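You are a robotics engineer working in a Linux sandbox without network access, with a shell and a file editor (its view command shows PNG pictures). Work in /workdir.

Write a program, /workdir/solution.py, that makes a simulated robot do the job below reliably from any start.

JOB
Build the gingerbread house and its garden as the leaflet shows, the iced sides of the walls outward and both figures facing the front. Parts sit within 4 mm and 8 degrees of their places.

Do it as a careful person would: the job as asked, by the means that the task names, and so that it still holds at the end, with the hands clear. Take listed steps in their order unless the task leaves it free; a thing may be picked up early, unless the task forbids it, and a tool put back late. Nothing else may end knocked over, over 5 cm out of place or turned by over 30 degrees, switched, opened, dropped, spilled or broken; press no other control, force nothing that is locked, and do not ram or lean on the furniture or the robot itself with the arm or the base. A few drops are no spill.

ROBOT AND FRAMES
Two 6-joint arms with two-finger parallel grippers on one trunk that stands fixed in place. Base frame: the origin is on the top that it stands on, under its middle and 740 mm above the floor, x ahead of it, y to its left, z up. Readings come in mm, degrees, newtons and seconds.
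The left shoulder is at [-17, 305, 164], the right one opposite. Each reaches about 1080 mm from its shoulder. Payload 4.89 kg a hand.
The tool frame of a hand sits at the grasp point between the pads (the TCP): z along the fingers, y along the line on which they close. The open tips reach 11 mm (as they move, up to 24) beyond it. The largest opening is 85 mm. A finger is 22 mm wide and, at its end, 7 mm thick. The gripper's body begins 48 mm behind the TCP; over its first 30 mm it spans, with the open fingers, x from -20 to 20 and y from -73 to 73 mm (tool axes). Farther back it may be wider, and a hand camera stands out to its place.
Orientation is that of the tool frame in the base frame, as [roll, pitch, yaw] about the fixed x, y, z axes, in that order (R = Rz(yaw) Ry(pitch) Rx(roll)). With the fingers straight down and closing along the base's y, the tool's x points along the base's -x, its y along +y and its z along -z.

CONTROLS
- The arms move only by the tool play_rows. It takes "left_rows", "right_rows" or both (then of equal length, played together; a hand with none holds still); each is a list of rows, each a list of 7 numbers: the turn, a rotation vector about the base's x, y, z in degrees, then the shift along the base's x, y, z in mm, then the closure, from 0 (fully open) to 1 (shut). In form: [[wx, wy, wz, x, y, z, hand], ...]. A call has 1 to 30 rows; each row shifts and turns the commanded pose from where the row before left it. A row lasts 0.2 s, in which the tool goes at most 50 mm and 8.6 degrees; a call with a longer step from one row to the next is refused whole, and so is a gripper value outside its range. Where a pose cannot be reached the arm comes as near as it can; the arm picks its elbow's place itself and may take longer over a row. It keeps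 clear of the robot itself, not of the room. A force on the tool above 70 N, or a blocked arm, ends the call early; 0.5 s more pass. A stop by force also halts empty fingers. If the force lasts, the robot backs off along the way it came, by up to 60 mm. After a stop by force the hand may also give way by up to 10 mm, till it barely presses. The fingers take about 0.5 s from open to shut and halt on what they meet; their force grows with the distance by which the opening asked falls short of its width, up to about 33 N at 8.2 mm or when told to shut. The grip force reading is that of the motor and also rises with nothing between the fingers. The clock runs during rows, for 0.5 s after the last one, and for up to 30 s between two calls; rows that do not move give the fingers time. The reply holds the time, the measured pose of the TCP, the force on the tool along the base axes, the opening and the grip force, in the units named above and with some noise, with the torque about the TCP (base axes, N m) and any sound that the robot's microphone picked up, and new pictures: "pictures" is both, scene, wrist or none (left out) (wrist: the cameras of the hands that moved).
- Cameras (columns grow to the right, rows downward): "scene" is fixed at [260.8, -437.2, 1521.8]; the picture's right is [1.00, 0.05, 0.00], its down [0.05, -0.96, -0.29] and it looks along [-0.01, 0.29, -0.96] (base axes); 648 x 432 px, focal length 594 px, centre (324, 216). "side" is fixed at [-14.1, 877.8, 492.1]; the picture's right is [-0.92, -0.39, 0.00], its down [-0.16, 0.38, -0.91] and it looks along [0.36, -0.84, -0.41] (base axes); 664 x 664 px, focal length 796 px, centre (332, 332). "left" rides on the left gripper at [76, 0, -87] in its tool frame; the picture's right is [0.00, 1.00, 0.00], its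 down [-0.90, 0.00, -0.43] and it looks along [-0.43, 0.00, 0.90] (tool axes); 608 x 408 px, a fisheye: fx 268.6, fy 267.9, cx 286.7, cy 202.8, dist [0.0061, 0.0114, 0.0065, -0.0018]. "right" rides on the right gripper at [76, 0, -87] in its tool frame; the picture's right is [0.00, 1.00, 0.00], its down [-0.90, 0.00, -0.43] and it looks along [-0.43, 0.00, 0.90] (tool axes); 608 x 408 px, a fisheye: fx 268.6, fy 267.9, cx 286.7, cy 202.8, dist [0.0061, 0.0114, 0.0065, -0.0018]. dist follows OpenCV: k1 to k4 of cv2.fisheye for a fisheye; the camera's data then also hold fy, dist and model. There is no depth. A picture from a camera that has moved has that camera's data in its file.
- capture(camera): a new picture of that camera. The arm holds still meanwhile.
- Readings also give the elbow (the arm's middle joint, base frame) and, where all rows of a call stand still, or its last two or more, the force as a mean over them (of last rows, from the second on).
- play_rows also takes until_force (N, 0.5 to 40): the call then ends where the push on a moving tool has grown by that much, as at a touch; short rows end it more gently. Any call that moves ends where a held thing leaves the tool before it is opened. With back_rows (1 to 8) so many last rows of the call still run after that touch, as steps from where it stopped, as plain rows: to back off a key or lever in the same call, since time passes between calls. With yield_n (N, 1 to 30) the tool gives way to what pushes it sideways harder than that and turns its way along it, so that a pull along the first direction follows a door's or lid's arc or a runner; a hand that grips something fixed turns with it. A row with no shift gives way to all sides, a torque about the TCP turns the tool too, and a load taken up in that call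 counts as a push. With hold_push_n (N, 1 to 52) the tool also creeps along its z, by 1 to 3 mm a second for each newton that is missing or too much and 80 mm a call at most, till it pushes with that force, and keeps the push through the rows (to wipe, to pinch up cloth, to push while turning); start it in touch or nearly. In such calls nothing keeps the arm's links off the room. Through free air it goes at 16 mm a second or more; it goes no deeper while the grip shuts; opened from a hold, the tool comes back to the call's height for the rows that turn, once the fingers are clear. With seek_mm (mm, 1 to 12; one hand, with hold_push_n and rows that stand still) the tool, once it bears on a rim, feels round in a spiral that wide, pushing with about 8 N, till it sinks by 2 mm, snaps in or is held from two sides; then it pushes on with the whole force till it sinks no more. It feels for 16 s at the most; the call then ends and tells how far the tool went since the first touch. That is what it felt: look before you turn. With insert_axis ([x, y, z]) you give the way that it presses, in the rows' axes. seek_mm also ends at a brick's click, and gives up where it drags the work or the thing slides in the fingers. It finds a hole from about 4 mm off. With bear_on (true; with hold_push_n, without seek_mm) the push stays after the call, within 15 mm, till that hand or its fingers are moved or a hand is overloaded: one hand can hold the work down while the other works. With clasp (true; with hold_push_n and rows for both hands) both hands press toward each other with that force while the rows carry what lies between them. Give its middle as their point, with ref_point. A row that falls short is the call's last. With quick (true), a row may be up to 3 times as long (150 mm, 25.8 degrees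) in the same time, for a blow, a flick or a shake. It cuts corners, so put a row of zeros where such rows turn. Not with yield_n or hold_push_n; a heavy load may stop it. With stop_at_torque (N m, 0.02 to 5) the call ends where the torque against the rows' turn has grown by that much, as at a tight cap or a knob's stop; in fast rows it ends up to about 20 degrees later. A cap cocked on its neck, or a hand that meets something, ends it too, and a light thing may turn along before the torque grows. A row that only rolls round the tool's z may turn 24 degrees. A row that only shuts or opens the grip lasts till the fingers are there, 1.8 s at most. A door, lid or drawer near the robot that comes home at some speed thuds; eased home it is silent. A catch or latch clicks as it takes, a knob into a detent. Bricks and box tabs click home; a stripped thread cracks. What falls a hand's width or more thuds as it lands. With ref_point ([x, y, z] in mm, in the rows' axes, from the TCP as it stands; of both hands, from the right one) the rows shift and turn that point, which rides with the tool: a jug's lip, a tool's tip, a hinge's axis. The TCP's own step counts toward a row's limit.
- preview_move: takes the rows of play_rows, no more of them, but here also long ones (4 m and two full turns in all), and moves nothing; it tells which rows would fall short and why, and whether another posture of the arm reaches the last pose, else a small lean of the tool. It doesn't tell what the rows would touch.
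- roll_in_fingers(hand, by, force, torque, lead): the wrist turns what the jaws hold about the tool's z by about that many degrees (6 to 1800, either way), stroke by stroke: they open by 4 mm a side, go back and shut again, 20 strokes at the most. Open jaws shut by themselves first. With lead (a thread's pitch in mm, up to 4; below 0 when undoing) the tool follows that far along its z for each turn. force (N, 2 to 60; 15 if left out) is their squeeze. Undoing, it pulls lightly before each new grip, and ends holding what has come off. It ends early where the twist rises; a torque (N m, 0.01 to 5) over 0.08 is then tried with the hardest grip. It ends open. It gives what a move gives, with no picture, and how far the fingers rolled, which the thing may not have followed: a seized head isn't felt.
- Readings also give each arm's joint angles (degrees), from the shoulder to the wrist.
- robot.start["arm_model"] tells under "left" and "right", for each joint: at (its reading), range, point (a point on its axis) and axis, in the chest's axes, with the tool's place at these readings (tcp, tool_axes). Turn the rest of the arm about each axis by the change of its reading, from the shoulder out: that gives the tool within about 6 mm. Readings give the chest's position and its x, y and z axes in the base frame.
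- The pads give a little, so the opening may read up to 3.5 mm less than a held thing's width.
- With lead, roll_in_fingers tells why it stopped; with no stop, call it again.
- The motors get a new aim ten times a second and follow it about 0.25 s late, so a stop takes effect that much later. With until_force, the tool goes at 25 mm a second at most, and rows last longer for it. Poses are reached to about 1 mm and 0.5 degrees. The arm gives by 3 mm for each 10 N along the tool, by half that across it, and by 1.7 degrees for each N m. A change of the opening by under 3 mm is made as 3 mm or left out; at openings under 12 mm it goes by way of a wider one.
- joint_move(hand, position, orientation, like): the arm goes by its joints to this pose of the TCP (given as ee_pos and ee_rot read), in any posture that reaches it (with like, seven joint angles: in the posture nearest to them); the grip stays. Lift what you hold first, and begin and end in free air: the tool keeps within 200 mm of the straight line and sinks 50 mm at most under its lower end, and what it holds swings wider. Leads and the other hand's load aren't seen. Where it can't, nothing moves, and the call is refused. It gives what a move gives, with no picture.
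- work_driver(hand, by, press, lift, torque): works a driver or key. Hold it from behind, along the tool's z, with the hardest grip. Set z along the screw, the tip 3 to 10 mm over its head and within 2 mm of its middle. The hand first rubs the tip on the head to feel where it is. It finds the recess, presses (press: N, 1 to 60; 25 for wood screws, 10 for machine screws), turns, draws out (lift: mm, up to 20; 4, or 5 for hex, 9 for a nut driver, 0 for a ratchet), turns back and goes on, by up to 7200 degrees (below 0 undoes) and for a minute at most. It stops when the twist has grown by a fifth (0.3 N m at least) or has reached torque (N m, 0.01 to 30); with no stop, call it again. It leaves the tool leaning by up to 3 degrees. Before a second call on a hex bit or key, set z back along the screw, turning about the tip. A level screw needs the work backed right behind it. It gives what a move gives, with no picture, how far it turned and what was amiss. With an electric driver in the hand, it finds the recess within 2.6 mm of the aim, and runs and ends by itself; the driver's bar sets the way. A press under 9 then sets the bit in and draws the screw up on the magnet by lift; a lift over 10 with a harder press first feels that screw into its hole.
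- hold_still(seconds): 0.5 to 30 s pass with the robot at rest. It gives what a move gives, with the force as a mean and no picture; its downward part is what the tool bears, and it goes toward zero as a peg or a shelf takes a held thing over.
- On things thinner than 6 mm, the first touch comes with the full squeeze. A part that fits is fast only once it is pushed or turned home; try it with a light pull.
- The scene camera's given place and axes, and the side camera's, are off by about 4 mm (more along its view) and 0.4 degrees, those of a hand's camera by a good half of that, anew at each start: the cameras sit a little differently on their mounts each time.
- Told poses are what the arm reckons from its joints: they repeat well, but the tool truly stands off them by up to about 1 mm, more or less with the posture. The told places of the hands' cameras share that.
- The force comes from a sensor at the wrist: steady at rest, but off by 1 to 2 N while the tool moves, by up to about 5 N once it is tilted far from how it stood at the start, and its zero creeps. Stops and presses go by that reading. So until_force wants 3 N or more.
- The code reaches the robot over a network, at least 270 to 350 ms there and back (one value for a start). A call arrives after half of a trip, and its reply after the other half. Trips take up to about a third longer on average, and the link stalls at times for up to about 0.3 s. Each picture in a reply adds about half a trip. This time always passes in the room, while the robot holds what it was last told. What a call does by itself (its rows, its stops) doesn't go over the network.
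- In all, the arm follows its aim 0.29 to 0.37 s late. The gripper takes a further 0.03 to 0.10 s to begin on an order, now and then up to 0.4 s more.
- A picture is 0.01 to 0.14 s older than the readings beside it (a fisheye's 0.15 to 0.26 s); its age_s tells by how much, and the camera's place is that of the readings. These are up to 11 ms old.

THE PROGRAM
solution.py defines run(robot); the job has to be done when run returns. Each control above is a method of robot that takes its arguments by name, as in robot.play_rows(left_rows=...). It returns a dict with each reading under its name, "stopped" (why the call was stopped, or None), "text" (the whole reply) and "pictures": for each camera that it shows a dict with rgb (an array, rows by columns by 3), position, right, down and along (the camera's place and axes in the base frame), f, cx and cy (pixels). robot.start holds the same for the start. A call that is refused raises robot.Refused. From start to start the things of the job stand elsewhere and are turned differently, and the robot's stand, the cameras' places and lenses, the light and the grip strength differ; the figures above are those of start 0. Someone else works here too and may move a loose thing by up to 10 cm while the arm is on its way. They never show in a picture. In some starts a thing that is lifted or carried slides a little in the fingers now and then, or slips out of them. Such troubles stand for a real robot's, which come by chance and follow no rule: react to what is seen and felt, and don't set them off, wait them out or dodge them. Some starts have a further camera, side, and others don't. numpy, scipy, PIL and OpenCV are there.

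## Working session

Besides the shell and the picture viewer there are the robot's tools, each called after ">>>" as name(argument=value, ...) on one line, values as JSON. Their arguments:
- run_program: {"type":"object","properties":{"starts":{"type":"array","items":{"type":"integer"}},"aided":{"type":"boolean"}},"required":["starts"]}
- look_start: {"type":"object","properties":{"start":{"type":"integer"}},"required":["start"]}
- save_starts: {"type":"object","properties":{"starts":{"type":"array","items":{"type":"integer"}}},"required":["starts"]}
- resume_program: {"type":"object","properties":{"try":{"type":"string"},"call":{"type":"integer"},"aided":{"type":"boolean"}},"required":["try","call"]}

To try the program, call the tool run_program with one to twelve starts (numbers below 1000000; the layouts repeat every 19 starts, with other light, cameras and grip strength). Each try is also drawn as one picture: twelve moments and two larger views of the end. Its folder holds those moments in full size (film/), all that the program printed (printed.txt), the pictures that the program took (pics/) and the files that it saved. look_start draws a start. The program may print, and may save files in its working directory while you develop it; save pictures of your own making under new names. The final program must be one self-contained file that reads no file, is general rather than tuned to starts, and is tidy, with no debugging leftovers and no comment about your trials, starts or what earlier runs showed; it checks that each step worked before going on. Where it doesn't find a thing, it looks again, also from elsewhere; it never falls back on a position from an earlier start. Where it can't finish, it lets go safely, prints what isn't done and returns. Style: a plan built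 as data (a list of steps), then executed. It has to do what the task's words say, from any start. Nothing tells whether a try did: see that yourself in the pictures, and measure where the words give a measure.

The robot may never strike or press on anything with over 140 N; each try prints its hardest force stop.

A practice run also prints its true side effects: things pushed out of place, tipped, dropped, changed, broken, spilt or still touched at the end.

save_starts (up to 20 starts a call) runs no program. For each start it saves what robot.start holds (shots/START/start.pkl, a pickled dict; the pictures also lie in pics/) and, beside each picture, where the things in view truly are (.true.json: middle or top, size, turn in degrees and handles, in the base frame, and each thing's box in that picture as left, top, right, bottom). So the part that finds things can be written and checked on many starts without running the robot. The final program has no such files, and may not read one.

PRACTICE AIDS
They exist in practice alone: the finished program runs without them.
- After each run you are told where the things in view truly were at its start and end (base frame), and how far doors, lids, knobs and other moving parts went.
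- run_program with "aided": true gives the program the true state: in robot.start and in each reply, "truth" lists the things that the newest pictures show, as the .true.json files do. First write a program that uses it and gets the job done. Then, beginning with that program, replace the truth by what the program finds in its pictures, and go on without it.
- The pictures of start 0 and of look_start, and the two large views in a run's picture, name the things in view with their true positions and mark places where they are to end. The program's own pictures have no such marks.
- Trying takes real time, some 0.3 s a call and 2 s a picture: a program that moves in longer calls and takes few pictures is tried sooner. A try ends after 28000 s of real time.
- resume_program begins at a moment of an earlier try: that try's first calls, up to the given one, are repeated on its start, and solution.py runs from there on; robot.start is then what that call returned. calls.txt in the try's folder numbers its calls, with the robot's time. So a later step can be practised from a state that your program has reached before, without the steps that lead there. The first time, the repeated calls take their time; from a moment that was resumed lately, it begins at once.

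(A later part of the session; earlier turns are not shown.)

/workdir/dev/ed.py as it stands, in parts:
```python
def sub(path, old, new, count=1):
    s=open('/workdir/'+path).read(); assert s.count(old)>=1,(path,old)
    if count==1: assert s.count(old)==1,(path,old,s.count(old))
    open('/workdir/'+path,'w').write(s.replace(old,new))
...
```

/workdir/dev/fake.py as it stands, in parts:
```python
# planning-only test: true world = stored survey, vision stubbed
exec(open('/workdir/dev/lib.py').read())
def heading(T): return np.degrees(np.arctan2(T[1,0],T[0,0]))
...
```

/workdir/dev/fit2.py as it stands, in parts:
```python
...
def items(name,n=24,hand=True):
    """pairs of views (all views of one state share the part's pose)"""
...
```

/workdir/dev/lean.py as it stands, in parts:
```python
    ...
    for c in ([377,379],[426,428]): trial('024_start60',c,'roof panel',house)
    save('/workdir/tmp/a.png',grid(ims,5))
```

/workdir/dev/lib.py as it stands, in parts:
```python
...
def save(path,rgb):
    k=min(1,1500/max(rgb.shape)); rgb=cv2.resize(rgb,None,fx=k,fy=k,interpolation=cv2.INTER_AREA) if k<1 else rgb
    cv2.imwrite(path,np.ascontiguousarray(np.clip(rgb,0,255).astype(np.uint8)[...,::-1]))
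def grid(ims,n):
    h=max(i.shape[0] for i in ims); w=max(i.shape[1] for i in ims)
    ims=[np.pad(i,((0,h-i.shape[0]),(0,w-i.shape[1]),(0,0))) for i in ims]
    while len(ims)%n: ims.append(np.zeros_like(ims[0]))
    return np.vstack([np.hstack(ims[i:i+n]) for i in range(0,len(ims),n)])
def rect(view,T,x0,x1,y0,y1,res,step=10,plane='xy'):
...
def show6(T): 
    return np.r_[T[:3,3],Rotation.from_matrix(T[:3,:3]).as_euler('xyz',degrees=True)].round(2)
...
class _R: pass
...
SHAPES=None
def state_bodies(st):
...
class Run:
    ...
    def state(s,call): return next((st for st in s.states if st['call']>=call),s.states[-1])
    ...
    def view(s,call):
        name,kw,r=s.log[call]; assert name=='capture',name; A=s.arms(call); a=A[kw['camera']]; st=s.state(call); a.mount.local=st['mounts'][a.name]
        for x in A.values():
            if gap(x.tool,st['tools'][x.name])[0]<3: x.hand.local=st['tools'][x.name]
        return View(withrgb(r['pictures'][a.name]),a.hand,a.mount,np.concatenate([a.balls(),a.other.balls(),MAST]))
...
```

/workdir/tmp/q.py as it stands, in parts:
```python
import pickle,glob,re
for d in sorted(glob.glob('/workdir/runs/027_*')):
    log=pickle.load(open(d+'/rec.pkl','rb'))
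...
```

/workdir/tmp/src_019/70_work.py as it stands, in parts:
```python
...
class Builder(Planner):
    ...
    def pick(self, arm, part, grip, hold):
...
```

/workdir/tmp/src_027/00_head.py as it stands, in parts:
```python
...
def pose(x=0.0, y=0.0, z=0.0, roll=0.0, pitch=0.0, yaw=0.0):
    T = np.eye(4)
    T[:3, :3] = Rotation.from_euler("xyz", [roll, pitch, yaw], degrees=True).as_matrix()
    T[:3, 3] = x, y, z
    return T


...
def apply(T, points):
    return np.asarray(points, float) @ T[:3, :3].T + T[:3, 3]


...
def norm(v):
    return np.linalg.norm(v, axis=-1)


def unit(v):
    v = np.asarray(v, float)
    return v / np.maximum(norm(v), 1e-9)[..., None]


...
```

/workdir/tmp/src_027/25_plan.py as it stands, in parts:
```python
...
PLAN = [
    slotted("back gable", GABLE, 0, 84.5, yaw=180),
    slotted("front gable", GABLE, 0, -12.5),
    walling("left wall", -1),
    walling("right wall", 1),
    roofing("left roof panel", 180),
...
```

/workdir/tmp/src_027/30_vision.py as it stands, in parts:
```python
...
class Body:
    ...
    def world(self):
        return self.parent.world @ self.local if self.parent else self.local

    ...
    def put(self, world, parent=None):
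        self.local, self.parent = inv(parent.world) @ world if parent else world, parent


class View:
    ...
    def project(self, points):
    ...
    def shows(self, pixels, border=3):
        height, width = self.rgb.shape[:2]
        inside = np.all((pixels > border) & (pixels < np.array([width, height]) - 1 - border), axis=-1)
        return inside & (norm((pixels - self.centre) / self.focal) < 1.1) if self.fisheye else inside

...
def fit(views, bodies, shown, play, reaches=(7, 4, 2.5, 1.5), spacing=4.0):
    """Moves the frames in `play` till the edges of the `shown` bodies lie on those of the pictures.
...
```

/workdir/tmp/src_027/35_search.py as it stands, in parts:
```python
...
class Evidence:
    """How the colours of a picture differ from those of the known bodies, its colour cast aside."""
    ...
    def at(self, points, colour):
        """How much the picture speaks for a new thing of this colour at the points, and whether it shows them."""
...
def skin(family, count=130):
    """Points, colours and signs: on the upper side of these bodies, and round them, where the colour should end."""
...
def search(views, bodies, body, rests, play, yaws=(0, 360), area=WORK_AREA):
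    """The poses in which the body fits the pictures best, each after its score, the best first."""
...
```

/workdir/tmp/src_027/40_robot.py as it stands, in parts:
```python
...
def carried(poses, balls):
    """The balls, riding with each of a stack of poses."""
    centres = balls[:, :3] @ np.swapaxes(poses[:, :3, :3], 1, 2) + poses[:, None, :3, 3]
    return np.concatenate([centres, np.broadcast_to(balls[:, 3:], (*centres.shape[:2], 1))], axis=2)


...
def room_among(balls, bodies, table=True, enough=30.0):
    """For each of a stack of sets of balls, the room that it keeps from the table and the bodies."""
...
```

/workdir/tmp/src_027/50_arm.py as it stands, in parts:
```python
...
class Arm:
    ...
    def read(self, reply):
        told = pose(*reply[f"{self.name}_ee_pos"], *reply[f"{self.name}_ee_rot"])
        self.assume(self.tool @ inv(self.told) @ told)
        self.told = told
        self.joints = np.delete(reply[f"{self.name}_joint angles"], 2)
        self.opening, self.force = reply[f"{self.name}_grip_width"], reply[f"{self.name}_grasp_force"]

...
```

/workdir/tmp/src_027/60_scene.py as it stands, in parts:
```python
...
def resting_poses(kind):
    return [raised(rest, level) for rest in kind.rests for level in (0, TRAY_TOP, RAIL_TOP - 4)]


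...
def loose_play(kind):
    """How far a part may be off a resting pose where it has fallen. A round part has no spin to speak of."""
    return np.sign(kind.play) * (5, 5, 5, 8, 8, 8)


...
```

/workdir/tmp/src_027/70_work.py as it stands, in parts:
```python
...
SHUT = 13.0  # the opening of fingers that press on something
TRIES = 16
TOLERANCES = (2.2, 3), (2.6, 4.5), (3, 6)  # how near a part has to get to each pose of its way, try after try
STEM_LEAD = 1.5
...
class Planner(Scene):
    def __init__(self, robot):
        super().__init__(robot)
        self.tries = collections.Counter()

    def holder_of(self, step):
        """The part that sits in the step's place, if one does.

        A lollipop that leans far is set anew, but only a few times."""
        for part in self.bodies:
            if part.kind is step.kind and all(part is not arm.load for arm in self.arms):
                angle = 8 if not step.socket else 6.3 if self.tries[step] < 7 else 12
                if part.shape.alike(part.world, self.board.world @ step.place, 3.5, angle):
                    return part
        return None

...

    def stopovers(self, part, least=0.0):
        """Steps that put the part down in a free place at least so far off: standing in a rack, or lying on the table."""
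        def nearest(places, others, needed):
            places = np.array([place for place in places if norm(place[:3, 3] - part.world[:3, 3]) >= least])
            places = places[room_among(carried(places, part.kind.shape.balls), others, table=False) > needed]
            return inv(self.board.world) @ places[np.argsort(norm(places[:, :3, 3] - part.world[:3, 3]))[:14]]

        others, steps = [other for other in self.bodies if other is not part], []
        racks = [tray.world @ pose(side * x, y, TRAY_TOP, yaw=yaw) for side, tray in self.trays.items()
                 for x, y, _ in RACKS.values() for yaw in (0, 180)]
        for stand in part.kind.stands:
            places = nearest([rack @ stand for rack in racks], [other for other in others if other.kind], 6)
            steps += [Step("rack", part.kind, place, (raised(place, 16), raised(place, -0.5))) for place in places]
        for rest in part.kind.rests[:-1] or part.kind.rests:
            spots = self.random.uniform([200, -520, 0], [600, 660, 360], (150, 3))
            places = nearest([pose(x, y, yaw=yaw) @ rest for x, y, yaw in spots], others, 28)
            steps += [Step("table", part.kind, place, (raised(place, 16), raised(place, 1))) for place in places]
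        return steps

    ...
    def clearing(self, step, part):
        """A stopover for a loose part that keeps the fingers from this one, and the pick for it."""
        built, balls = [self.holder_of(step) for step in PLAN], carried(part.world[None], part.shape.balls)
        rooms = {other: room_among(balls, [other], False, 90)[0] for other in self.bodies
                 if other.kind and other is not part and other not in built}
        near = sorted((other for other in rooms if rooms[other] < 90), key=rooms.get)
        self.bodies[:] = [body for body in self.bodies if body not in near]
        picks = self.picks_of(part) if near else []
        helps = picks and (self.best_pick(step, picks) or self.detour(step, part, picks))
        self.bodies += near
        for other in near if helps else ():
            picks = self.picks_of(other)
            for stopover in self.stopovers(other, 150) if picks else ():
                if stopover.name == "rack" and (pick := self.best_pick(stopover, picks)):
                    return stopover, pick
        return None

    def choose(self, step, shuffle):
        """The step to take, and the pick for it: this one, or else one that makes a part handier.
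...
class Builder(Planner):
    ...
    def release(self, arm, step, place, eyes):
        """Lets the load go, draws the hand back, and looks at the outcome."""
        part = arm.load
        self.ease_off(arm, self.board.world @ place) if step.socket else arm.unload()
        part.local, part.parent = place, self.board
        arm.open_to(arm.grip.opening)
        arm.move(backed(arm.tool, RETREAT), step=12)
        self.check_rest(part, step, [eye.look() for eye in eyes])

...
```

```bash
cd /workdir; ls shots | tr '\n' ' '; echo; ls shots/0 shots/0/pics; ls runs/027_start69/pics | head -8; ls runs/027_start69/pics | tail -4; cat runs/027_start69/pics/$(ls runs/027_start69/pics | grep json | tail -1); cat dev/lib.py; cat dev/ed.py
```

```text
0 1 10 11 12 13 14 15 16 17 18 2 3 4 5 6 7 8 9 
shots/0:
pics
start.pkl

shots/0/pics:
000_left.json
000_left.png
000_left.true.json
000_right.json
000_right.png
000_right.true.json
000_scene.json
000_scene.png
000_scene.true.json
000_side.json
000_side.png
000_side.true.json
000_left.json
000_left.png
000_right.json
000_right.png
000_scene.json
000_scene.png
000_side.json
000_side.png
744_right.json
744_right.png
746_right.json
746_right.png
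{"position": [321.5, -173.6, 127.6], "right": [-0.965, -0.2621, -0.0106], "down": [-0.0014, -0.0352, 0.9994], "along": [-0.2624, 0.9644, 0.0335], "f": 268.6, "cx": 286.7, "cy": 202.8, "fy": 267.9, "dist": [0.0061, 0.0114, 0.0065, -0.0018], "model": "fisheye", "age_s": 0.24}import sys, json, glob, pickle, os, time
for f in sorted(glob.glob('/workdir/src/*.py')):
    exec(compile(open(f).read(), f, 'exec'))
def loadpic(path):
    d=json.load(open(path[:-4]+'.json')); d['rgb']=cv2.imread(path)[...,::-1].copy(); return d
def pics(run,cam=''):
    return sorted(glob.glob(f'{run}/pics/*{cam}.png'),key=lambda f:(int(os.path.basename(f).split('_')[0]),f))
def save(path,rgb):
    k=min(1,1500/max(rgb.shape)); rgb=cv2.resize(rgb,None,fx=k,fy=k,interpolation=cv2.INTER_AREA) if k<1 else rgb
    cv2.imwrite(path,np.ascontiguousarray(np.clip(rgb,0,255).astype(np.uint8)[...,::-1]))
def grid(ims,n):
    h=max(i.shape[0] for i in ims); w=max(i.shape[1] for i in ims)
    ims=[np.pad(i,((0,h-i.shape[0]),(0,w-i.shape[1]),(0,0))) for i in ims]
    while len(ims)%n: ims.append(np.zeros_like(ims[0]))
    return np.vstack([np.hstack(ims[i:i+n]) for i in range(0,len(ims),n)])
def rect(view,T,x0,x1,y0,y1,res,step=10,plane='xy'):
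    u,v=np.meshgrid(np.arange(x0,x1,res),np.arange(y1,y0,-res))
    P=np.stack([u,v,0*u],-1) if plane=='xy' else np.stack([u,0*u,v],-1)
    px=view.project(apply(T,P)).astype(np.float32)
    im=np.clip(cv2.remap(view.rgb,px[...,0],px[...,1],cv2.INTER_CUBIC),0,255).astype(np.uint8)
    if step:
        for x in range(int(np.ceil(x0/step))*step,int(x1),step):
            a=int(round((x-x0)/res)); cv2.putText(im,str(x),(a-10,12),0,0.33,(0,0,0),1)
            for y in range(int(np.floor(y1/step))*step,int(y0),-step): cv2.circle(im,(a,int(round((y1-y)/res))),1,(255,0,255),-1)
        for y in range(int(np.floor(y1/step))*step,int(y0),-step): cv2.putText(im,str(y),(2,int((y1-y)/res)+4),0,0.33,(0,0,0),1)
    return im
def overlay(view,bodies,show,k=3,crop=True,spacing=3.0,pad=15):
    im=np.clip(cv2.resize(view.rgb,None,fx=k,fy=k,interpolation=cv2.INTER_CUBIC),0,255).astype(np.uint8); allp=[]
    for b in show:
        e=Edges(view,b,bodies,spacing); e.match(1.5); px,_=e.locate(); allp.append(px)
        for p,w,m in zip(px,e.weights,e.misses()):
            q=((p+0.5)*k-0.5)*16
            cv2.circle(im,(int(q[0]),int(q[1])),16,(0,200,0) if w>0 and abs(m)<0.6 else (255,255,0) if w>0 else (255,0,255),-1,cv2.LINE_AA,4)
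    allp=np.concatenate(allp)
    if crop and len(allp):
        lo=np.maximum(allp.min(0)-pad,0).astype(int)*k; hi=(allp.max(0)+pad).astype(int)*k; im=im[lo[1]:hi[1],lo[0]:hi[0]]
    return im
def render(view,bodies,s=1):
    h,w=view.rgb.shape[:2]; px=np.stack(np.meshgrid(np.arange(0,w,s),np.arange(0,h,s)),-1).astype(float)
    return view.draw(bodies,px)[0]
def show6(T): 
    return np.r_[T[:3,3],Rotation.from_matrix(T[:3,:3]).as_euler('xyz',degrees=True)].round(2)
np.set_printoptions(suppress=True,linewidth=200)
def recorded(run):
    """the log of a run, with the pictures put back"""
    log=pickle.load(open(run+'/rec.pkl','rb'))
    for name,kw,r in log[1:]:
        pass
    files=[f for f in pics(run)][len(log[0][2]['pictures']):]; k=0
    for name,kw,r in log[1:]:
        for c,p in r.get('pictures',{}).items():
            assert c in files[k],(c,files[k]); p['file']=files[k]; k+=1
    return log
def withrgb(p): return {**p,'rgb':cv2.imread(p['file'])[...,::-1].copy()}
class _R: pass
def views_of(run,mounts=None):
    log=recorded(run); rb=_R(); rb.start=log[0][2]; L,R=Arm(rb,'left',[]),Arm(rb,'right',[]); L.other,R.other=R,L; A={'left':L,'right':R}; V=[]
    for i,(name,kw,r) in enumerate(log[1:],1):
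        if name=='capture':
            a=A[kw['camera']]; v=View(withrgb(r['pictures'][a.name]),a.hand,a.mount,np.concatenate([a.balls(),a.other.balls(),MAST])); v.call=i; V.append(v)
        for a in A.values():
            if a.name+'_ee_pos' in r and a.name+'_rows' in kw: a.read(r)
    return V,A,log
def survey_run(s): return glob.glob(f'/workdir/runs/00[45]_start{s}')[0]
def fixed_view(p,balls=None):
    u,_,vt=np.linalg.svd(np.array([p['right'],p['down'],p['along']]).T); T=np.eye(4); T[:3,:3]=u@vt; T[:3,3]=p['position']
    return View(p,Body('h',None,T),Body('m',None,np.eye(4)),MAST if balls is None else balls)
def shape_fit(P,make,items,names,reach=2.0,iters=3,extra=None,sigma=1.0):
    """items: (view, body, bodies, make-args)"""
    extra=extra or {}
    for it in range(iters+1):
        cache={}
        for v,b,bodies,arg in items:
            if arg not in cache:
                S=make(P,*arg); shape=Shape(S)
                cache[arg]=shape,np.array([(np.concatenate([t.points[s.edges[:,:2]] for s,t in zip(S,make({**P,n:P[n]+0.01},*arg))])-shape.ends)/0.01 for n in names])
            b.shape=cache[arg][0]
        if it==iters: break
        col={b:len(names)+6*i for i,b in enumerate(extra)}; N=len(names)+6*len(extra); Js=[];rs=[];ws=[]
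        for v,b,bodies,arg in items:
            D=cache[arg][1]; e=Edges(v,b,bodies,3.0); e.match(reach); sl=e.slopes()
            d=D[:,e.edge,0]*(1-e.fraction[:,None])+D[:,e.edge,1]*e.fraction[:,None]
            J=np.zeros((len(e.points),N)); J[:,:len(names)]=np.einsum('pnk,nk->np',d,sl[0][1][:,:3])
            for l,j in sl:
                if l in col: J[:,col[l]:col[l]+6]+=j
            Js.append(J);rs.append(e.misses());ws.append(e.weights)
        J=np.concatenate(Js);r=np.concatenate(rs);w=np.concatenate(ws); x=np.zeros(N)
        sp=np.maximum(np.concatenate([np.ones(len(names))*sigma,*extra.values()]),1e-4)
        for sc in (reach*.8,reach*.5,0.7,0.7):
            ww=w/(1+((r+J@x)/sc)**2)**2
            x=np.linalg.solve(J.T@(J*ww[:,None])+np.diag(sp**-2.),-J.T@(ww*r))
        for i,n in enumerate(names): P[n]+=x[i]
        for b in extra: b.local=b.local@twisted(x[col[b]:col[b]+6])
    print('fit',len(r),(w>0).mean().round(2),np.median(np.abs((r+J@x)[w>0])).round(3),{k:round(float(P[k]),1) for k in names})
def run3_views(idx):
    run='/workdir/runs/003_start17'; log=json.load(open(run+'/log.json')); P=pics(run)[4:]
    M={'left':Body('m',None,CAMERA_MOUNT@pose(2.08,.27,-3,-.14,0,-.14)),'right':Body('m',None,CAMERA_MOUNT@pose(1.87,1.14,3.09,-.11,-.09,.13))}
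    def tool(i,h):
        k=h[0].upper(); T=np.eye(4);T[:3,3]=log[i][k][0];T[:3,:3]=log[i][k][1];return T
    V=[]
    for i in idx:
        balls=np.concatenate([carried(tool(i,h)[None],hand_balls(log[i][h[0].upper()][2]))[0] for h in M]); h=log[i]['cam']
        V.append(View(loadpic(P[i]),Body('h',None,tool(i,h)),M[h],balls))
    return V
SHAPES=None
def state_bodies(st):
    global SHAPES
    if SHAPES is None:
        SHAPES={k.name:k for k in globals().values() if isinstance(k,Kind)}; SHAPES['board']=board_shape(); SHAPES['leaflet']=leaflet_shape(); SHAPES[1]=tray_shape(1); SHAPES[-1]=tray_shape(-1)
    B=[]; nt=0
    for n,T,par in st['bodies']:
        if n=='tray': s=SHAPES[(-1,1)[nt]]; nt+=1
        else: s=SHAPES[n]
        b=Body(n,s.shape,T,None,s) if isinstance(s,Kind) else Body(n,s,T); b.par=par; B.append(b)
    return B
class Run:
    def __init__(s,name):
        s.dir=glob.glob(f'/workdir/runs/{name}')[0]; s.log=recorded(s.dir); s.states=pickle.load(open(s.dir+'/states.pkl','rb'))
    def state(s,call): return next((st for st in s.states if st['call']>=call),s.states[-1])
    def arms(s,call):
        rb=_R(); rb.start=s.log[0][2]; L,R=Arm(rb,'left',[]),Arm(rb,'right',[]); L.other,R.other=R,L; A={'left':L,'right':R}
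        for name,kw,r in s.log[1:call+1]:
            for a in A.values():
                if a.name+'_ee_pos' in r and a.name+'_rows' in kw: a.read(r)
        return A
    def view(s,call):
        name,kw,r=s.log[call]; assert name=='capture',name; A=s.arms(call); a=A[kw['camera']]; st=s.state(call); a.mount.local=st['mounts'][a.name]
        for x in A.values():
            if gap(x.tool,st['tools'][x.name])[0]<3: x.hand.local=st['tools'][x.name]
        return View(withrgb(r['pictures'][a.name]),a.hand,a.mount,np.concatenate([a.balls(),a.other.balls(),MAST]))
    def show(s,call,names,k=3,pad=15,near=None):
        v=s.view(call); B=state_bodies(s.state(call)); bd=next(b for b in B if b.name=='board')
        sel=[b for b in B if any(n in b.name for n in names) and (b.par in('hand','board') or b.name=='board' or near=='all')]
        return overlay(v,B,sel,k=k,pad=pad)
    def calls(s,a,b):
        for i in range(a,b+1):
            name,kw,r=s.log[i]
            if name=='capture': print(i,'capture',kw['camera'],r['pictures'][kw['camera']]['file'][-14:]); continue
            for h in('left','right'):
                if h+'_rows' in kw: print(i,h,len(kw[h+'_rows']),'t',r['time'],r[h+'_ee_pos'],r[h+'_ee_rot'],'w',r[h+'_grip_width'],'F',r[h+'_ft_force'],{k:v for k,v in kw.items() if 'rows' not in k} or '',(r['stopped'] or '')[:30])
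def row_tools(T,rows):
    out=[]; T=T.copy()
    for row in rows:
        T=T.copy(); T[:3,:3]=Rotation.from_rotvec(row[:3],degrees=True).as_matrix()@T[:3,:3]; T[:3,3]+=row[3:6]; out.append(T)
    return np.array(out)
def best_faces(runs,name,side=-1,n=4,pars=('hand','board','tray',None),axis=1):
    """views that show a part's face best: (quality, run, call, index of body)"""
    out=[]
    for R in runs:
        for c,(nm,kw,r) in enumerate(R.log):
            if nm!='capture': continue
            st=R.state(c)
            if st['call']-c>3 or st['call']<c: continue
            p=r['pictures'][kw['camera']]; eye=np.array(p['position'])
            for k,(bn,T,par) in enumerate(st['bodies']):
                if bn==name and par in pars:
                    d=eye-apply(T,[0,0,30] if axis==1 else [0,0,0]); 
                    if unit(-d)@p['along']>0.8: out.append((side*unit(d)@T[:3,axis]/norm(d)**2*1e4,R,c,k))
    return sorted(out,key=lambda o:-o[0])[:n]
def items_for(runs,name,limit={},pars=('board','tray'),dist=270,nominal=True,every=1,play=(0.6,0.3,0.2,0.3,0.1,0.3)):
    items=[]; extra={}
    for R in runs:
        shared={}
        for c,(nm,kw,r) in enumerate(R.log):
            if nm!='capture' or c>limit.get(R.dir.split('/')[-1],1e9): continue
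            st=R.state(c)
            if st['call']-c>3 or st['call']<c: continue
            p=r['pictures'][kw['camera']]; eye=np.array(p['position']); v=None
            for k,(bn,T,par) in enumerate(st['bodies']):
                d=apply(T,[0,0,20])-eye
                if bn==name and par in pars and norm(d)<dist and unit(d)@p['along']>0.6:
                    if v is None:
                        v=R.view(c); B=state_bodies(st); G=[b for b in B if b.name in('board','tray') and norm(b.world[:2,3]-T[:2,3])<200]
                        if G: fit([v],B,G,{v.hand:HAND_SLOP})
                    b=B[k]
                    if par=='board':
                        bd=next(x for x in B if x.name=='board'); s=min((s for s in PLAN if s.kind.name==name),key=lambda s:norm((bd.world@s.place)[:3,3]-T[:3,3]))
                        if nominal: b.local=bd.world@s.place
                    items.append((v,b,B,())); extra[b]=play
    items=items[::every]
    return items,{it[1]:extra[it[1]] for it in items}
def sub(path, old, new, count=1):
    s=open('/workdir/'+path).read(); assert s.count(old)>=1,(path,old)
    if count==1: assert s.count(old)==1,(path,old,s.count(old))
    open('/workdir/'+path,'w').write(s.replace(old,new))
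def between(path, a, b, new):
    s=open('/workdir/'+path).read(); i=s.index(a); j=s.index(b,i) if b else len(s); open('/workdir/'+path,'w').write(s[:i]+new+s[j:])
```

View /workdir/runs/027_start75/film.png

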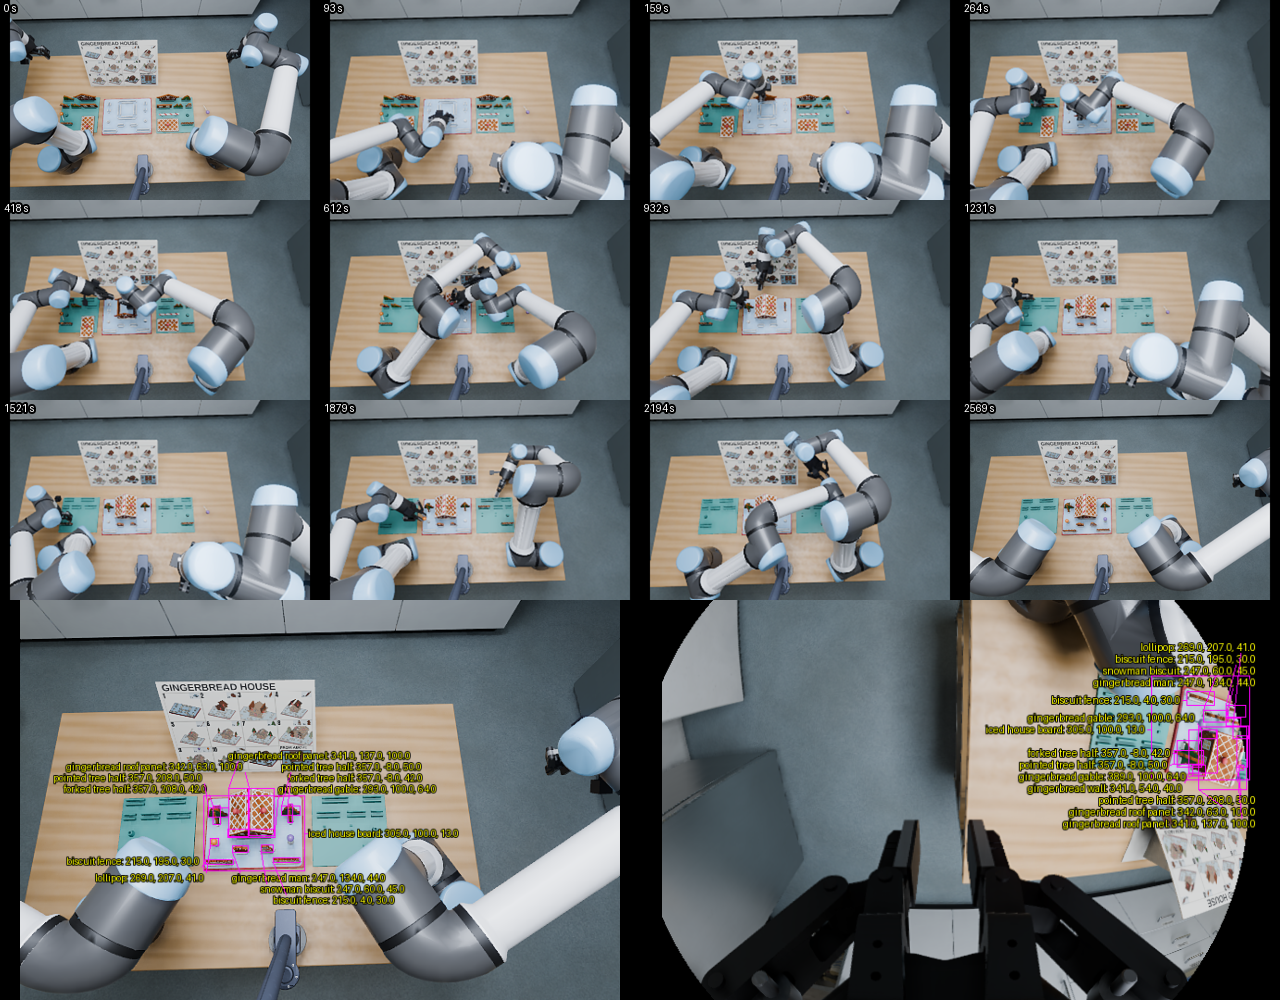

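```bash
cd /workdir; export OMP_NUM_THREADS=1; cat > tmp/lf.py <<'E'
exec(open('/workdir/dev/lib.py').read())
ims=[]
for d in sorted(glob.glob('/workdir/runs/027_*'))+sorted(glob.glob('/workdir/runs/019_*'))[:12]:
    R=Run(os.path.basename(d)); best=None
    for c,(nm,kw,r) in enumerate(R.log):
        if nm!='capture': continue
        st=R.state(c); L=[T for n,T,_ in st['bodies'] if n=='leaflet']
        if not L: continue
        T=L[0]@pose(roll=60.5); p=r['pictures'][kw['camera']]; eye=np.array(p['position'])
        dd=apply(T,[150,55,0])-eye
        if unit(dd)@p['along']>0.72:
            q=(-unit(dd)@T[:3,2])/norm(dd)**2
            if best is None or q>best[0]: best=(q,c,T)
    if best is None: continue
    v=R.view(best[1]); im=rect(v,best[2],0,212,0,110,0.7,step=0); cv2.putText(im,d[-2:],(2,12),0,0.45,(255,0,0),1); ims.append(im)
save('/workdir/tmp/a.png',grid(ims,5))
E
python tmp/lf.py
```

```text
(no output)
```

View /workdir/tmp/a.png

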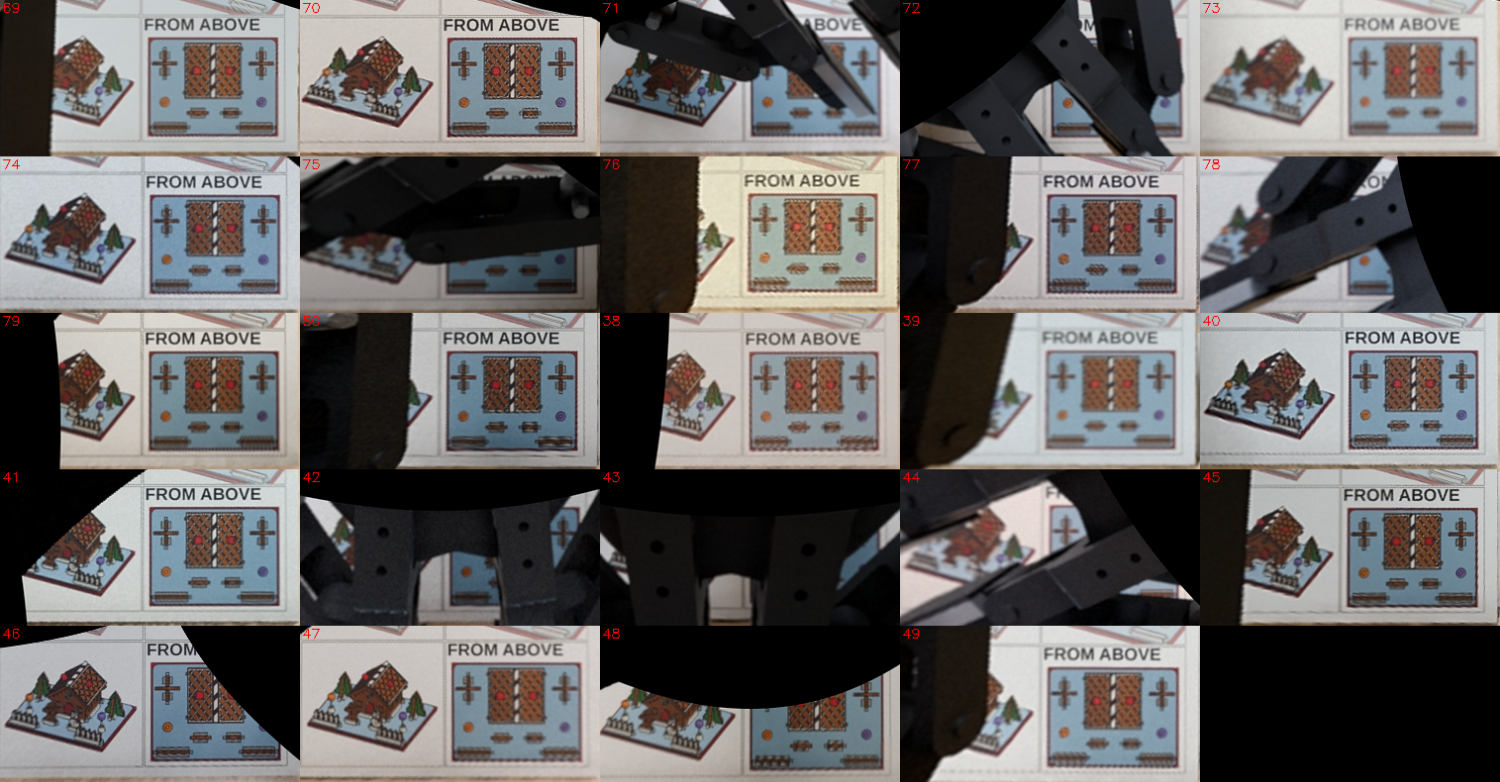

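```bash
cd /workdir; export OMP_NUM_THREADS=1; grep -h -o "the [a-z ]* has slipped" runs/*/log.txt | sort | uniq -c; for d in runs/0{1,2}*; do grep -q "gable has slipped" $d/log.txt 2>/dev/null && echo $d $(grep -c "" $d/log.txt) $(grep -l "drop" $d/solution.py >/dev/null && grep -c "DROP" $d/solution.py) $(tail -1 $d/printed.txt | cut -c1-60); done; ls runs | wc -l; cat dev/drop.py; cat dev/fake.py
```

```text
      4 the candy stick has slipped
      4 the fence has slipped
      4 the forked tree half has slipped
     32 the gable has slipped
      3 the gingerbread man has slipped
      4 the orange lollipop has slipped
      5 the purple lollipop has slipped
     17 the roof panel has slipped
      2 the snowman has slipped
      6 the wall has slipped
runs/019_start45 423 3 The house and its garden are built.
runs/024_start50 194 13 Not done: front gable, left wall, right wall, left roof pane
runs/024_start51 268 13 Not done: front gable, left wall, right wall, left roof pane
runs/024_start52 563 13 Not done: gingerbread man, snowman, orange lollipop, purple
runs/024_start59 324 13 Not done: right roof panel, candy stick, left forked tree ha
runs/025_start50 435 3 Not done: front gable
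runs/026_start51 502 3 Not done: front gable
117


_follow = Arm.follow; DROPS = {}
def _drop_follow(self, joints):
    if 'rng' not in DROPS:
        DROPS['rng'] = rng = np.random.default_rng(int(abs(np.sum(REC.start['pictures']['scene']['rgb'].astype(int)))))
        names = ['wall', 'pointed tree half', 'gingerbread man', 'fence', 'snowman', 'forked tree half', 'gable', 'candy stick', 'roof panel']
        DROPS['names'] = list(rng.choice(names, 3, replace=False, p=np.array([3, 3, 3, 3, 1, 1.5, 1.5, 1, 1]) / 18)); LOG('will drop', DROPS['names'])
        DROPS['skip'] = {n: int(rng.integers(2)) * (n not in ('gingerbread man', 'snowman', 'candy stick')) for n in DROPS['names']}; DROPS['seen'] = []
    if self.load and self.load.name in DROPS['names'] and self.load not in DROPS['seen'] and len(joints) > 10:
        DROPS['seen'].append(self.load); n = self.load.name; DROPS['skip'][n] -= 1
        if DROPS['skip'][n] < 0:
            DROPS['names'].remove(n); k = int(len(joints) * DROPS['rng'].uniform(0.05, 0.9)) + 2
            _follow(self, joints[:k]); LOG('DROP', n, show6(self.load.world)); self.open_to(self.opening + 5)
    _follow(self, joints)
Arm.follow = _drop_follow
# planning-only test: true world = stored survey, vision stubbed
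exec(open('/workdir/dev/lib.py').read())
def heading(T): return np.degrees(np.arctan2(T[1,0],T[0,0]))
class Fake:
    class Refused(Exception): pass
    def __init__(s,n):
        s.start=pickle.load(open(f'/workdir/shots/{n}/start.pkl','rb')); s.r=dict(s.start); s.T={h:pose(*s.r[h+'_ee_pos'],*s.r[h+'_ee_rot']) for h in('left','right')}; s.rows=0; s.B=None; s.carry=0; s.high=0
    def play_rows(s,**kw):
        for h,sd in (('left',1),('right',-1)):
            for row in kw.get(h+'_rows',[]):
                assert norm(row[:3])<8.6 and norm(row[3:6])<50,row
                s.T[h][:3,:3]=Rotation.from_rotvec(row[:3],degrees=True).as_matrix()@s.T[h][:3,:3]; s.T[h][:3,3]+=row[3:6]; s.rows+=1
                s.r[h+'_grip_width']=float(np.interp(row[6],[0,.5,.7,.9,1],[85.2,42.4,25.1,8.9,0])); s.r[h+'_grasp_force']=5.0
                if s.B and s.B.arms[sd<0].load: s.carry+=norm(row[3:6]); s.high=max(s.high,s.T[h][2,3])
            s.r[h+'_ee_pos']=s.T[h][:3,3].copy(); s.r[h+'_ee_rot']=Rotation.from_matrix(s.T[h][:3,:3]).as_euler('xyz',degrees=True); s.r[h+'_joint angles']=np.insert(joints_at(sd,s.T[h])[0],2,0)
        s.rows+=4
        return {**s.r,'stopped':None}
    def capture(s,camera): return s.start
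def fit(views,bodies,shown,play,*a,**k): return {b:Match(90,100) for b in shown}
def settle(*a): return Match(90,100)
def search_near(*a): return []
def find_stem(v,T): return T,5
Evidence=lambda *a:None
View.depth_of=lambda s,b:None
def fake_survey(self,views):
    if self.board in self.bodies: return []
    S=pickle.load(open(f'/workdir/tmp/surv{N}.pkl','rb')); g=lambda n:[T for m,T in S if m==n]
    self.board.local,=g('board'); self.leaflet.local,=g('leaflet'); self.trays[1].local,self.trays[-1].local=g('tray')
    for p,T in zip(self.parts[-5:],g('roof')+g('stick')+g('lolli')):
        p.local=T
        if p.kind is ROOF: p.local=pose(*T[:2,3],8,yaw=heading(T))
        if p.kind is STICK: p.local=pose(*T[:2,3],13.7,yaw=heading(T))
        if p.kind.grips[0].ball and T[2,2]<0.7:
            on=any((np.abs(apply(inv(t.world),T[:3,3])[:2])<[116,111]).all() for t in self.trays.values()); p.local=T.copy(); p.local[2,3]=18.5 if on else 10.5
    self.bodies+=[self.board,self.leaflet,*self.trays.values(),*self.parts]; self.unsure|=set(self.parts[-5:]); return []
Scene.survey=fake_survey
_pick=Builder.grasp; _set=Builder.set_down; _watch=Scene.watch
def pick(self,arm,part,grip,hold):
    F.B=self; F.carry=F.high=0; g=[*part.kind.grips,*part.kind.last_resorts].index(grip); OUT.append(f'{part.name[:4]}{"/"+str(g) if g else ""}:{arm.name[0].upper()}{tilt_of(part.world@hold):.0f}'); _pick(self,arm,part,grip,hold)
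def set_down(self,arm,step):
    _set(self,arm,step); OUT[-1]+=f'>{tilt_of(arm.tool):.0f}'+('*' if step not in PLAN else '')+(f'[{F.carry:.0f},{F.high:.0f}]' if VERB or F.carry>900 or F.high>330 else '')
def watch(self,arm,points,*a,**k):
    v=_watch(self,arm,points,*a,**k)
    if not v: OUT.append('(NOVIEW)')
    elif VERB: d=v[0].camera[:3,3]-points.mean(0); OUT.append(f'(d{norm(d):.0f} e{np.degrees(np.arcsin(d[2]/norm(d))):.0f})')
    return v
Builder.grasp=pick; Builder.set_down=set_down; Scene.watch=watch
TRIES=4
if __name__=='__main__':
  VERB='-v' in sys.argv
  for N in [int(a) for a in sys.argv[1:] if a!='-v']:
    F=Fake(N); OUT=[]; t=time.time()
    run(F)
    print(N,f'sim {F.rows*.2:.0f}s cpu {time.time()-t:.0f}',*OUT,flush=True)
```

```bash
cd /workdir; export OMP_NUM_THREADS=1; cat > tmp/e.py <<'E'
exec(open('/workdir/dev/ed.py').read())
W='src/70_work.py'
sub(W,'''        self.tries = collections.Counter()
''','''        self.tries, self.releases = collections.Counter(), collections.Counter()
''')
sub(W,'''6.3 if self.tries[step] < 7 else 12''','''6.3 if self.releases[step] < SEATINGS else 12''')
sub(W,'''TRIES = 16
''','''TRIES = 20  # for each step of the plan
SEATINGS = 7  # how often a lollipop is put into its socket to get it straight
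CROWDED = 90.0  # how near a loose part has to be to keep the fingers from another
''')
sub(W,'''        part.local, part.parent = place, self.board
        arm.open_to''','''        part.local, part.parent = place, self.board
        self.releases[step] += 1
        arm.open_to''')
sub(W,'''    def stopovers(self, part, least=0.0):
        """Steps that put the part down in a free place at least so far off: standing in a rack, or lying on the table."""
        def nearest(places, others, needed):
            places = np.array([place for place in places if norm(place[:3, 3] - part.world[:3, 3]) >= least])
            places = places[room_among(carried(places, part.kind.shape.balls), others, table=False) > needed]
''','''    def stopovers(self, part, shunned=()):
        """Steps that put the part down in a rack or on the table, where it doesn't crowd the `shunned` parts."""
        def nearest(places, others, needed):
            balls = carried(np.array(places), part.kind.shape.balls)
            apart = room_among(balls, shunned, False, 2 * CROWDED) > CROWDED + 10
            places = np.array(places)[apart & (room_among(balls, others, table=False) > needed)]
''')
sub(W,'''room_among(balls, [other], False, 90)[0]''','''room_among(balls, [other], False, CROWDED)[0]''')
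sub(W,'''rooms[other] < 90)''','''rooms[other] < CROWDED)''')
sub(W,'''self.stopovers(other, 150)''','''self.stopovers(other, [part])''')
E
python tmp/e.py; cat > tmp/c75.py <<'E'
exec(open('/workdir/dev/lib.py').read())
R=Run('027_start75'); st=R.state(411); rb=_R(); rb.start={**R.log[0][2]}
for name,kw,r in R.log[1:412]:
    rb.start.update({k:v for k,v in r.items() if k.startswith(('left_','right_'))})
P=Planner(rb); B=state_bodies(st)
for b in B:
    if b.name=='board': P.board.local=b.local; P.bodies.append(P.board)
    elif b.name=='tray': s=-1 if b.shape is SHAPES[-1] else 1; P.trays[s].local=b.local; P.bodies.append(P.trays[s])
    else: P.bodies.append(b)
for b in P.bodies:
    if b.kind and not b.par=='board': print(b.name,show6(b.world))
for k in range(4):
    t=time.time(); step,pick=P.choose(PLAN[13],0.4*k); print(step.name,show6(P.board.world@step.place),pick and (pick.arm.name,pick.part.name,pick.cost),time.time()-t)
    if step in PLAN or not pick: break
    pick.part.put(P.board.world@step.place)
E
python tmp/c75.py
```

```text
fence [265.6  453.87   7.84   0.04  -0.07 -91.18]
fence [ 246.8  -251.21    8.06    0.02    0.02  -90.01]
orange lollipop [327.13 488.02  18.82  93.59   0.6  113.86]
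purple lollipop [326.57 489.02  15.29  74.51   0.3  -82.28]
rack [366.9  321.76   8.06  -0.04   0.07  88.82] ('left', 'fence', np.float64(4.806890728229482)) 9.008410453796387
orange lollipop [271.02 207.74  59.61   0.1   -0.03 -90.02] None 11.11133861541748
```

```bash
cd /workdir; export OMP_NUM_THREADS=1; cat > tmp/pp.py <<'E'
exec(open('/workdir/dev/lib.py').read())
ims=[]
for n,true in ((72,(214.6,-236.6,18.2,92.8,0.6,-173.8)),(75,(314.7,-378.9,10.5,92.7,1,-62.7)),(78,(132.4,-308.3,11.8,77,0.7,-127.3))):
    R=Run(f'027_start{n}'); st=R.states[0]; calls=[c for c in range(1,st['call']+1) if R.log[c][0]=='capture']; V=[R.view(c) for c in calls]
    B=state_bodies(st); part=next(b for b in B if 'purple' in b.name); B.remove(part); ph=part.world
    part.put(np.eye(4))
    res=search(V,B,part,resting_poses(part.kind),loose_play(part.kind))
    print(n,calls,[(round(s,2),show6(T)[:3].round().tolist()) for s,T in res[:7]])
    ev=[Evidence(v,B) for v in V]
    for nm,T in (('true',pose(*true)),('phantom',ph)):
        part.put(T); m=fit(V,B+[part],[part],{part:loose_play(part.kind)},(9,6,4,2.5,1.5))[part]; p,c,s=skin([part]); val,sh=np.sum([e.at(p[s>0],c[s>0]) for e in ev],axis=(0,2))
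        print('   ',nm,show6(part.world)[:3],'%.2f/%.0f'%(m.share,m.expected),'col %.2f'%(val/(sh+10)),sh)
        for v in V:
            px=v.project(T[:3,3])
            if v.shows(px,20):
                x,y=px.astype(int); im=cv2.resize(v.rgb[y-20:y+20,x-20:x+20],None,fx=5,fy=5,interpolation=cv2.INTER_CUBIC).clip(0,255).astype(np.uint8); cv2.putText(im,f'{n} {nm}',(2,12),0,0.45,(255,0,0),1); ims.append(im)
save('/workdir/tmp/a.png',grid(ims,7))
E
python tmp/pp.py
```

```text
72 [5, 9, 13, 17] [(np.float64(0.92), [217.0, -90.0, 9.0]), (np.float64(0.84), [217.0, -90.0, 10.0]), (np.float64(0.52), [270.0, -88.0, 11.0]), (np.float64(0.52), [270.0, -88.0, 11.0]), (np.float64(0.51), [217.0, -87.0, 10.0]), (np.float64(0.35), [268.0, -88.0, 11.0]), (np.float64(0.35), [270.0, -88.0, 11.0])]
    true [ 214.71 -237.36   18.3 ] 0.89/93 col 0.27 520.0
    phantom [217.5  -90.47   9.21] 0.58/18 col 0.43 467.0
75 [5, 9, 13, 17] [(np.float64(0.89), [316.0, -369.0, 24.0]), (np.float64(0.78), [315.0, -368.0, 26.0]), (np.float64(0.68), [326.0, 489.0, 15.0]), (np.float64(0.62), [326.0, 488.0, 15.0]), (np.float64(0.54), [314.0, -379.0, 11.0]), (np.float64(0.54), [314.0, -379.0, 11.0]), (np.float64(0.53), [314.0, -379.0, 11.0])]
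    true [ 314.3  -379.08   10.73] 0.94/80 col 0.35 390.0
    phantom [326.97 489.35  15.11] 0.70/75 col -0.06 445.0
78 [5, 9, 13, 17] [(np.float64(0.75), [168.0, 286.0, 11.0]), (np.float64(0.74), [220.0, 285.0, 11.0]), (np.float64(0.6), [220.0, 285.0, 11.0]), (np.float64(0.44), [134.0, -306.0, 11.0]), (np.float64(0.41), [133.0, -307.0, 11.0]), (np.float64(0.35), [168.0, 286.0, 11.0]), (np.float64(0.34), [168.0, 288.0, 11.0])]
    true [ 132.74 -307.47   12.03] 0.92/98 col 0.27 392.0
    phantom [167.6  286.07  10.66] 0.00/0 col 0.51 424.0
```

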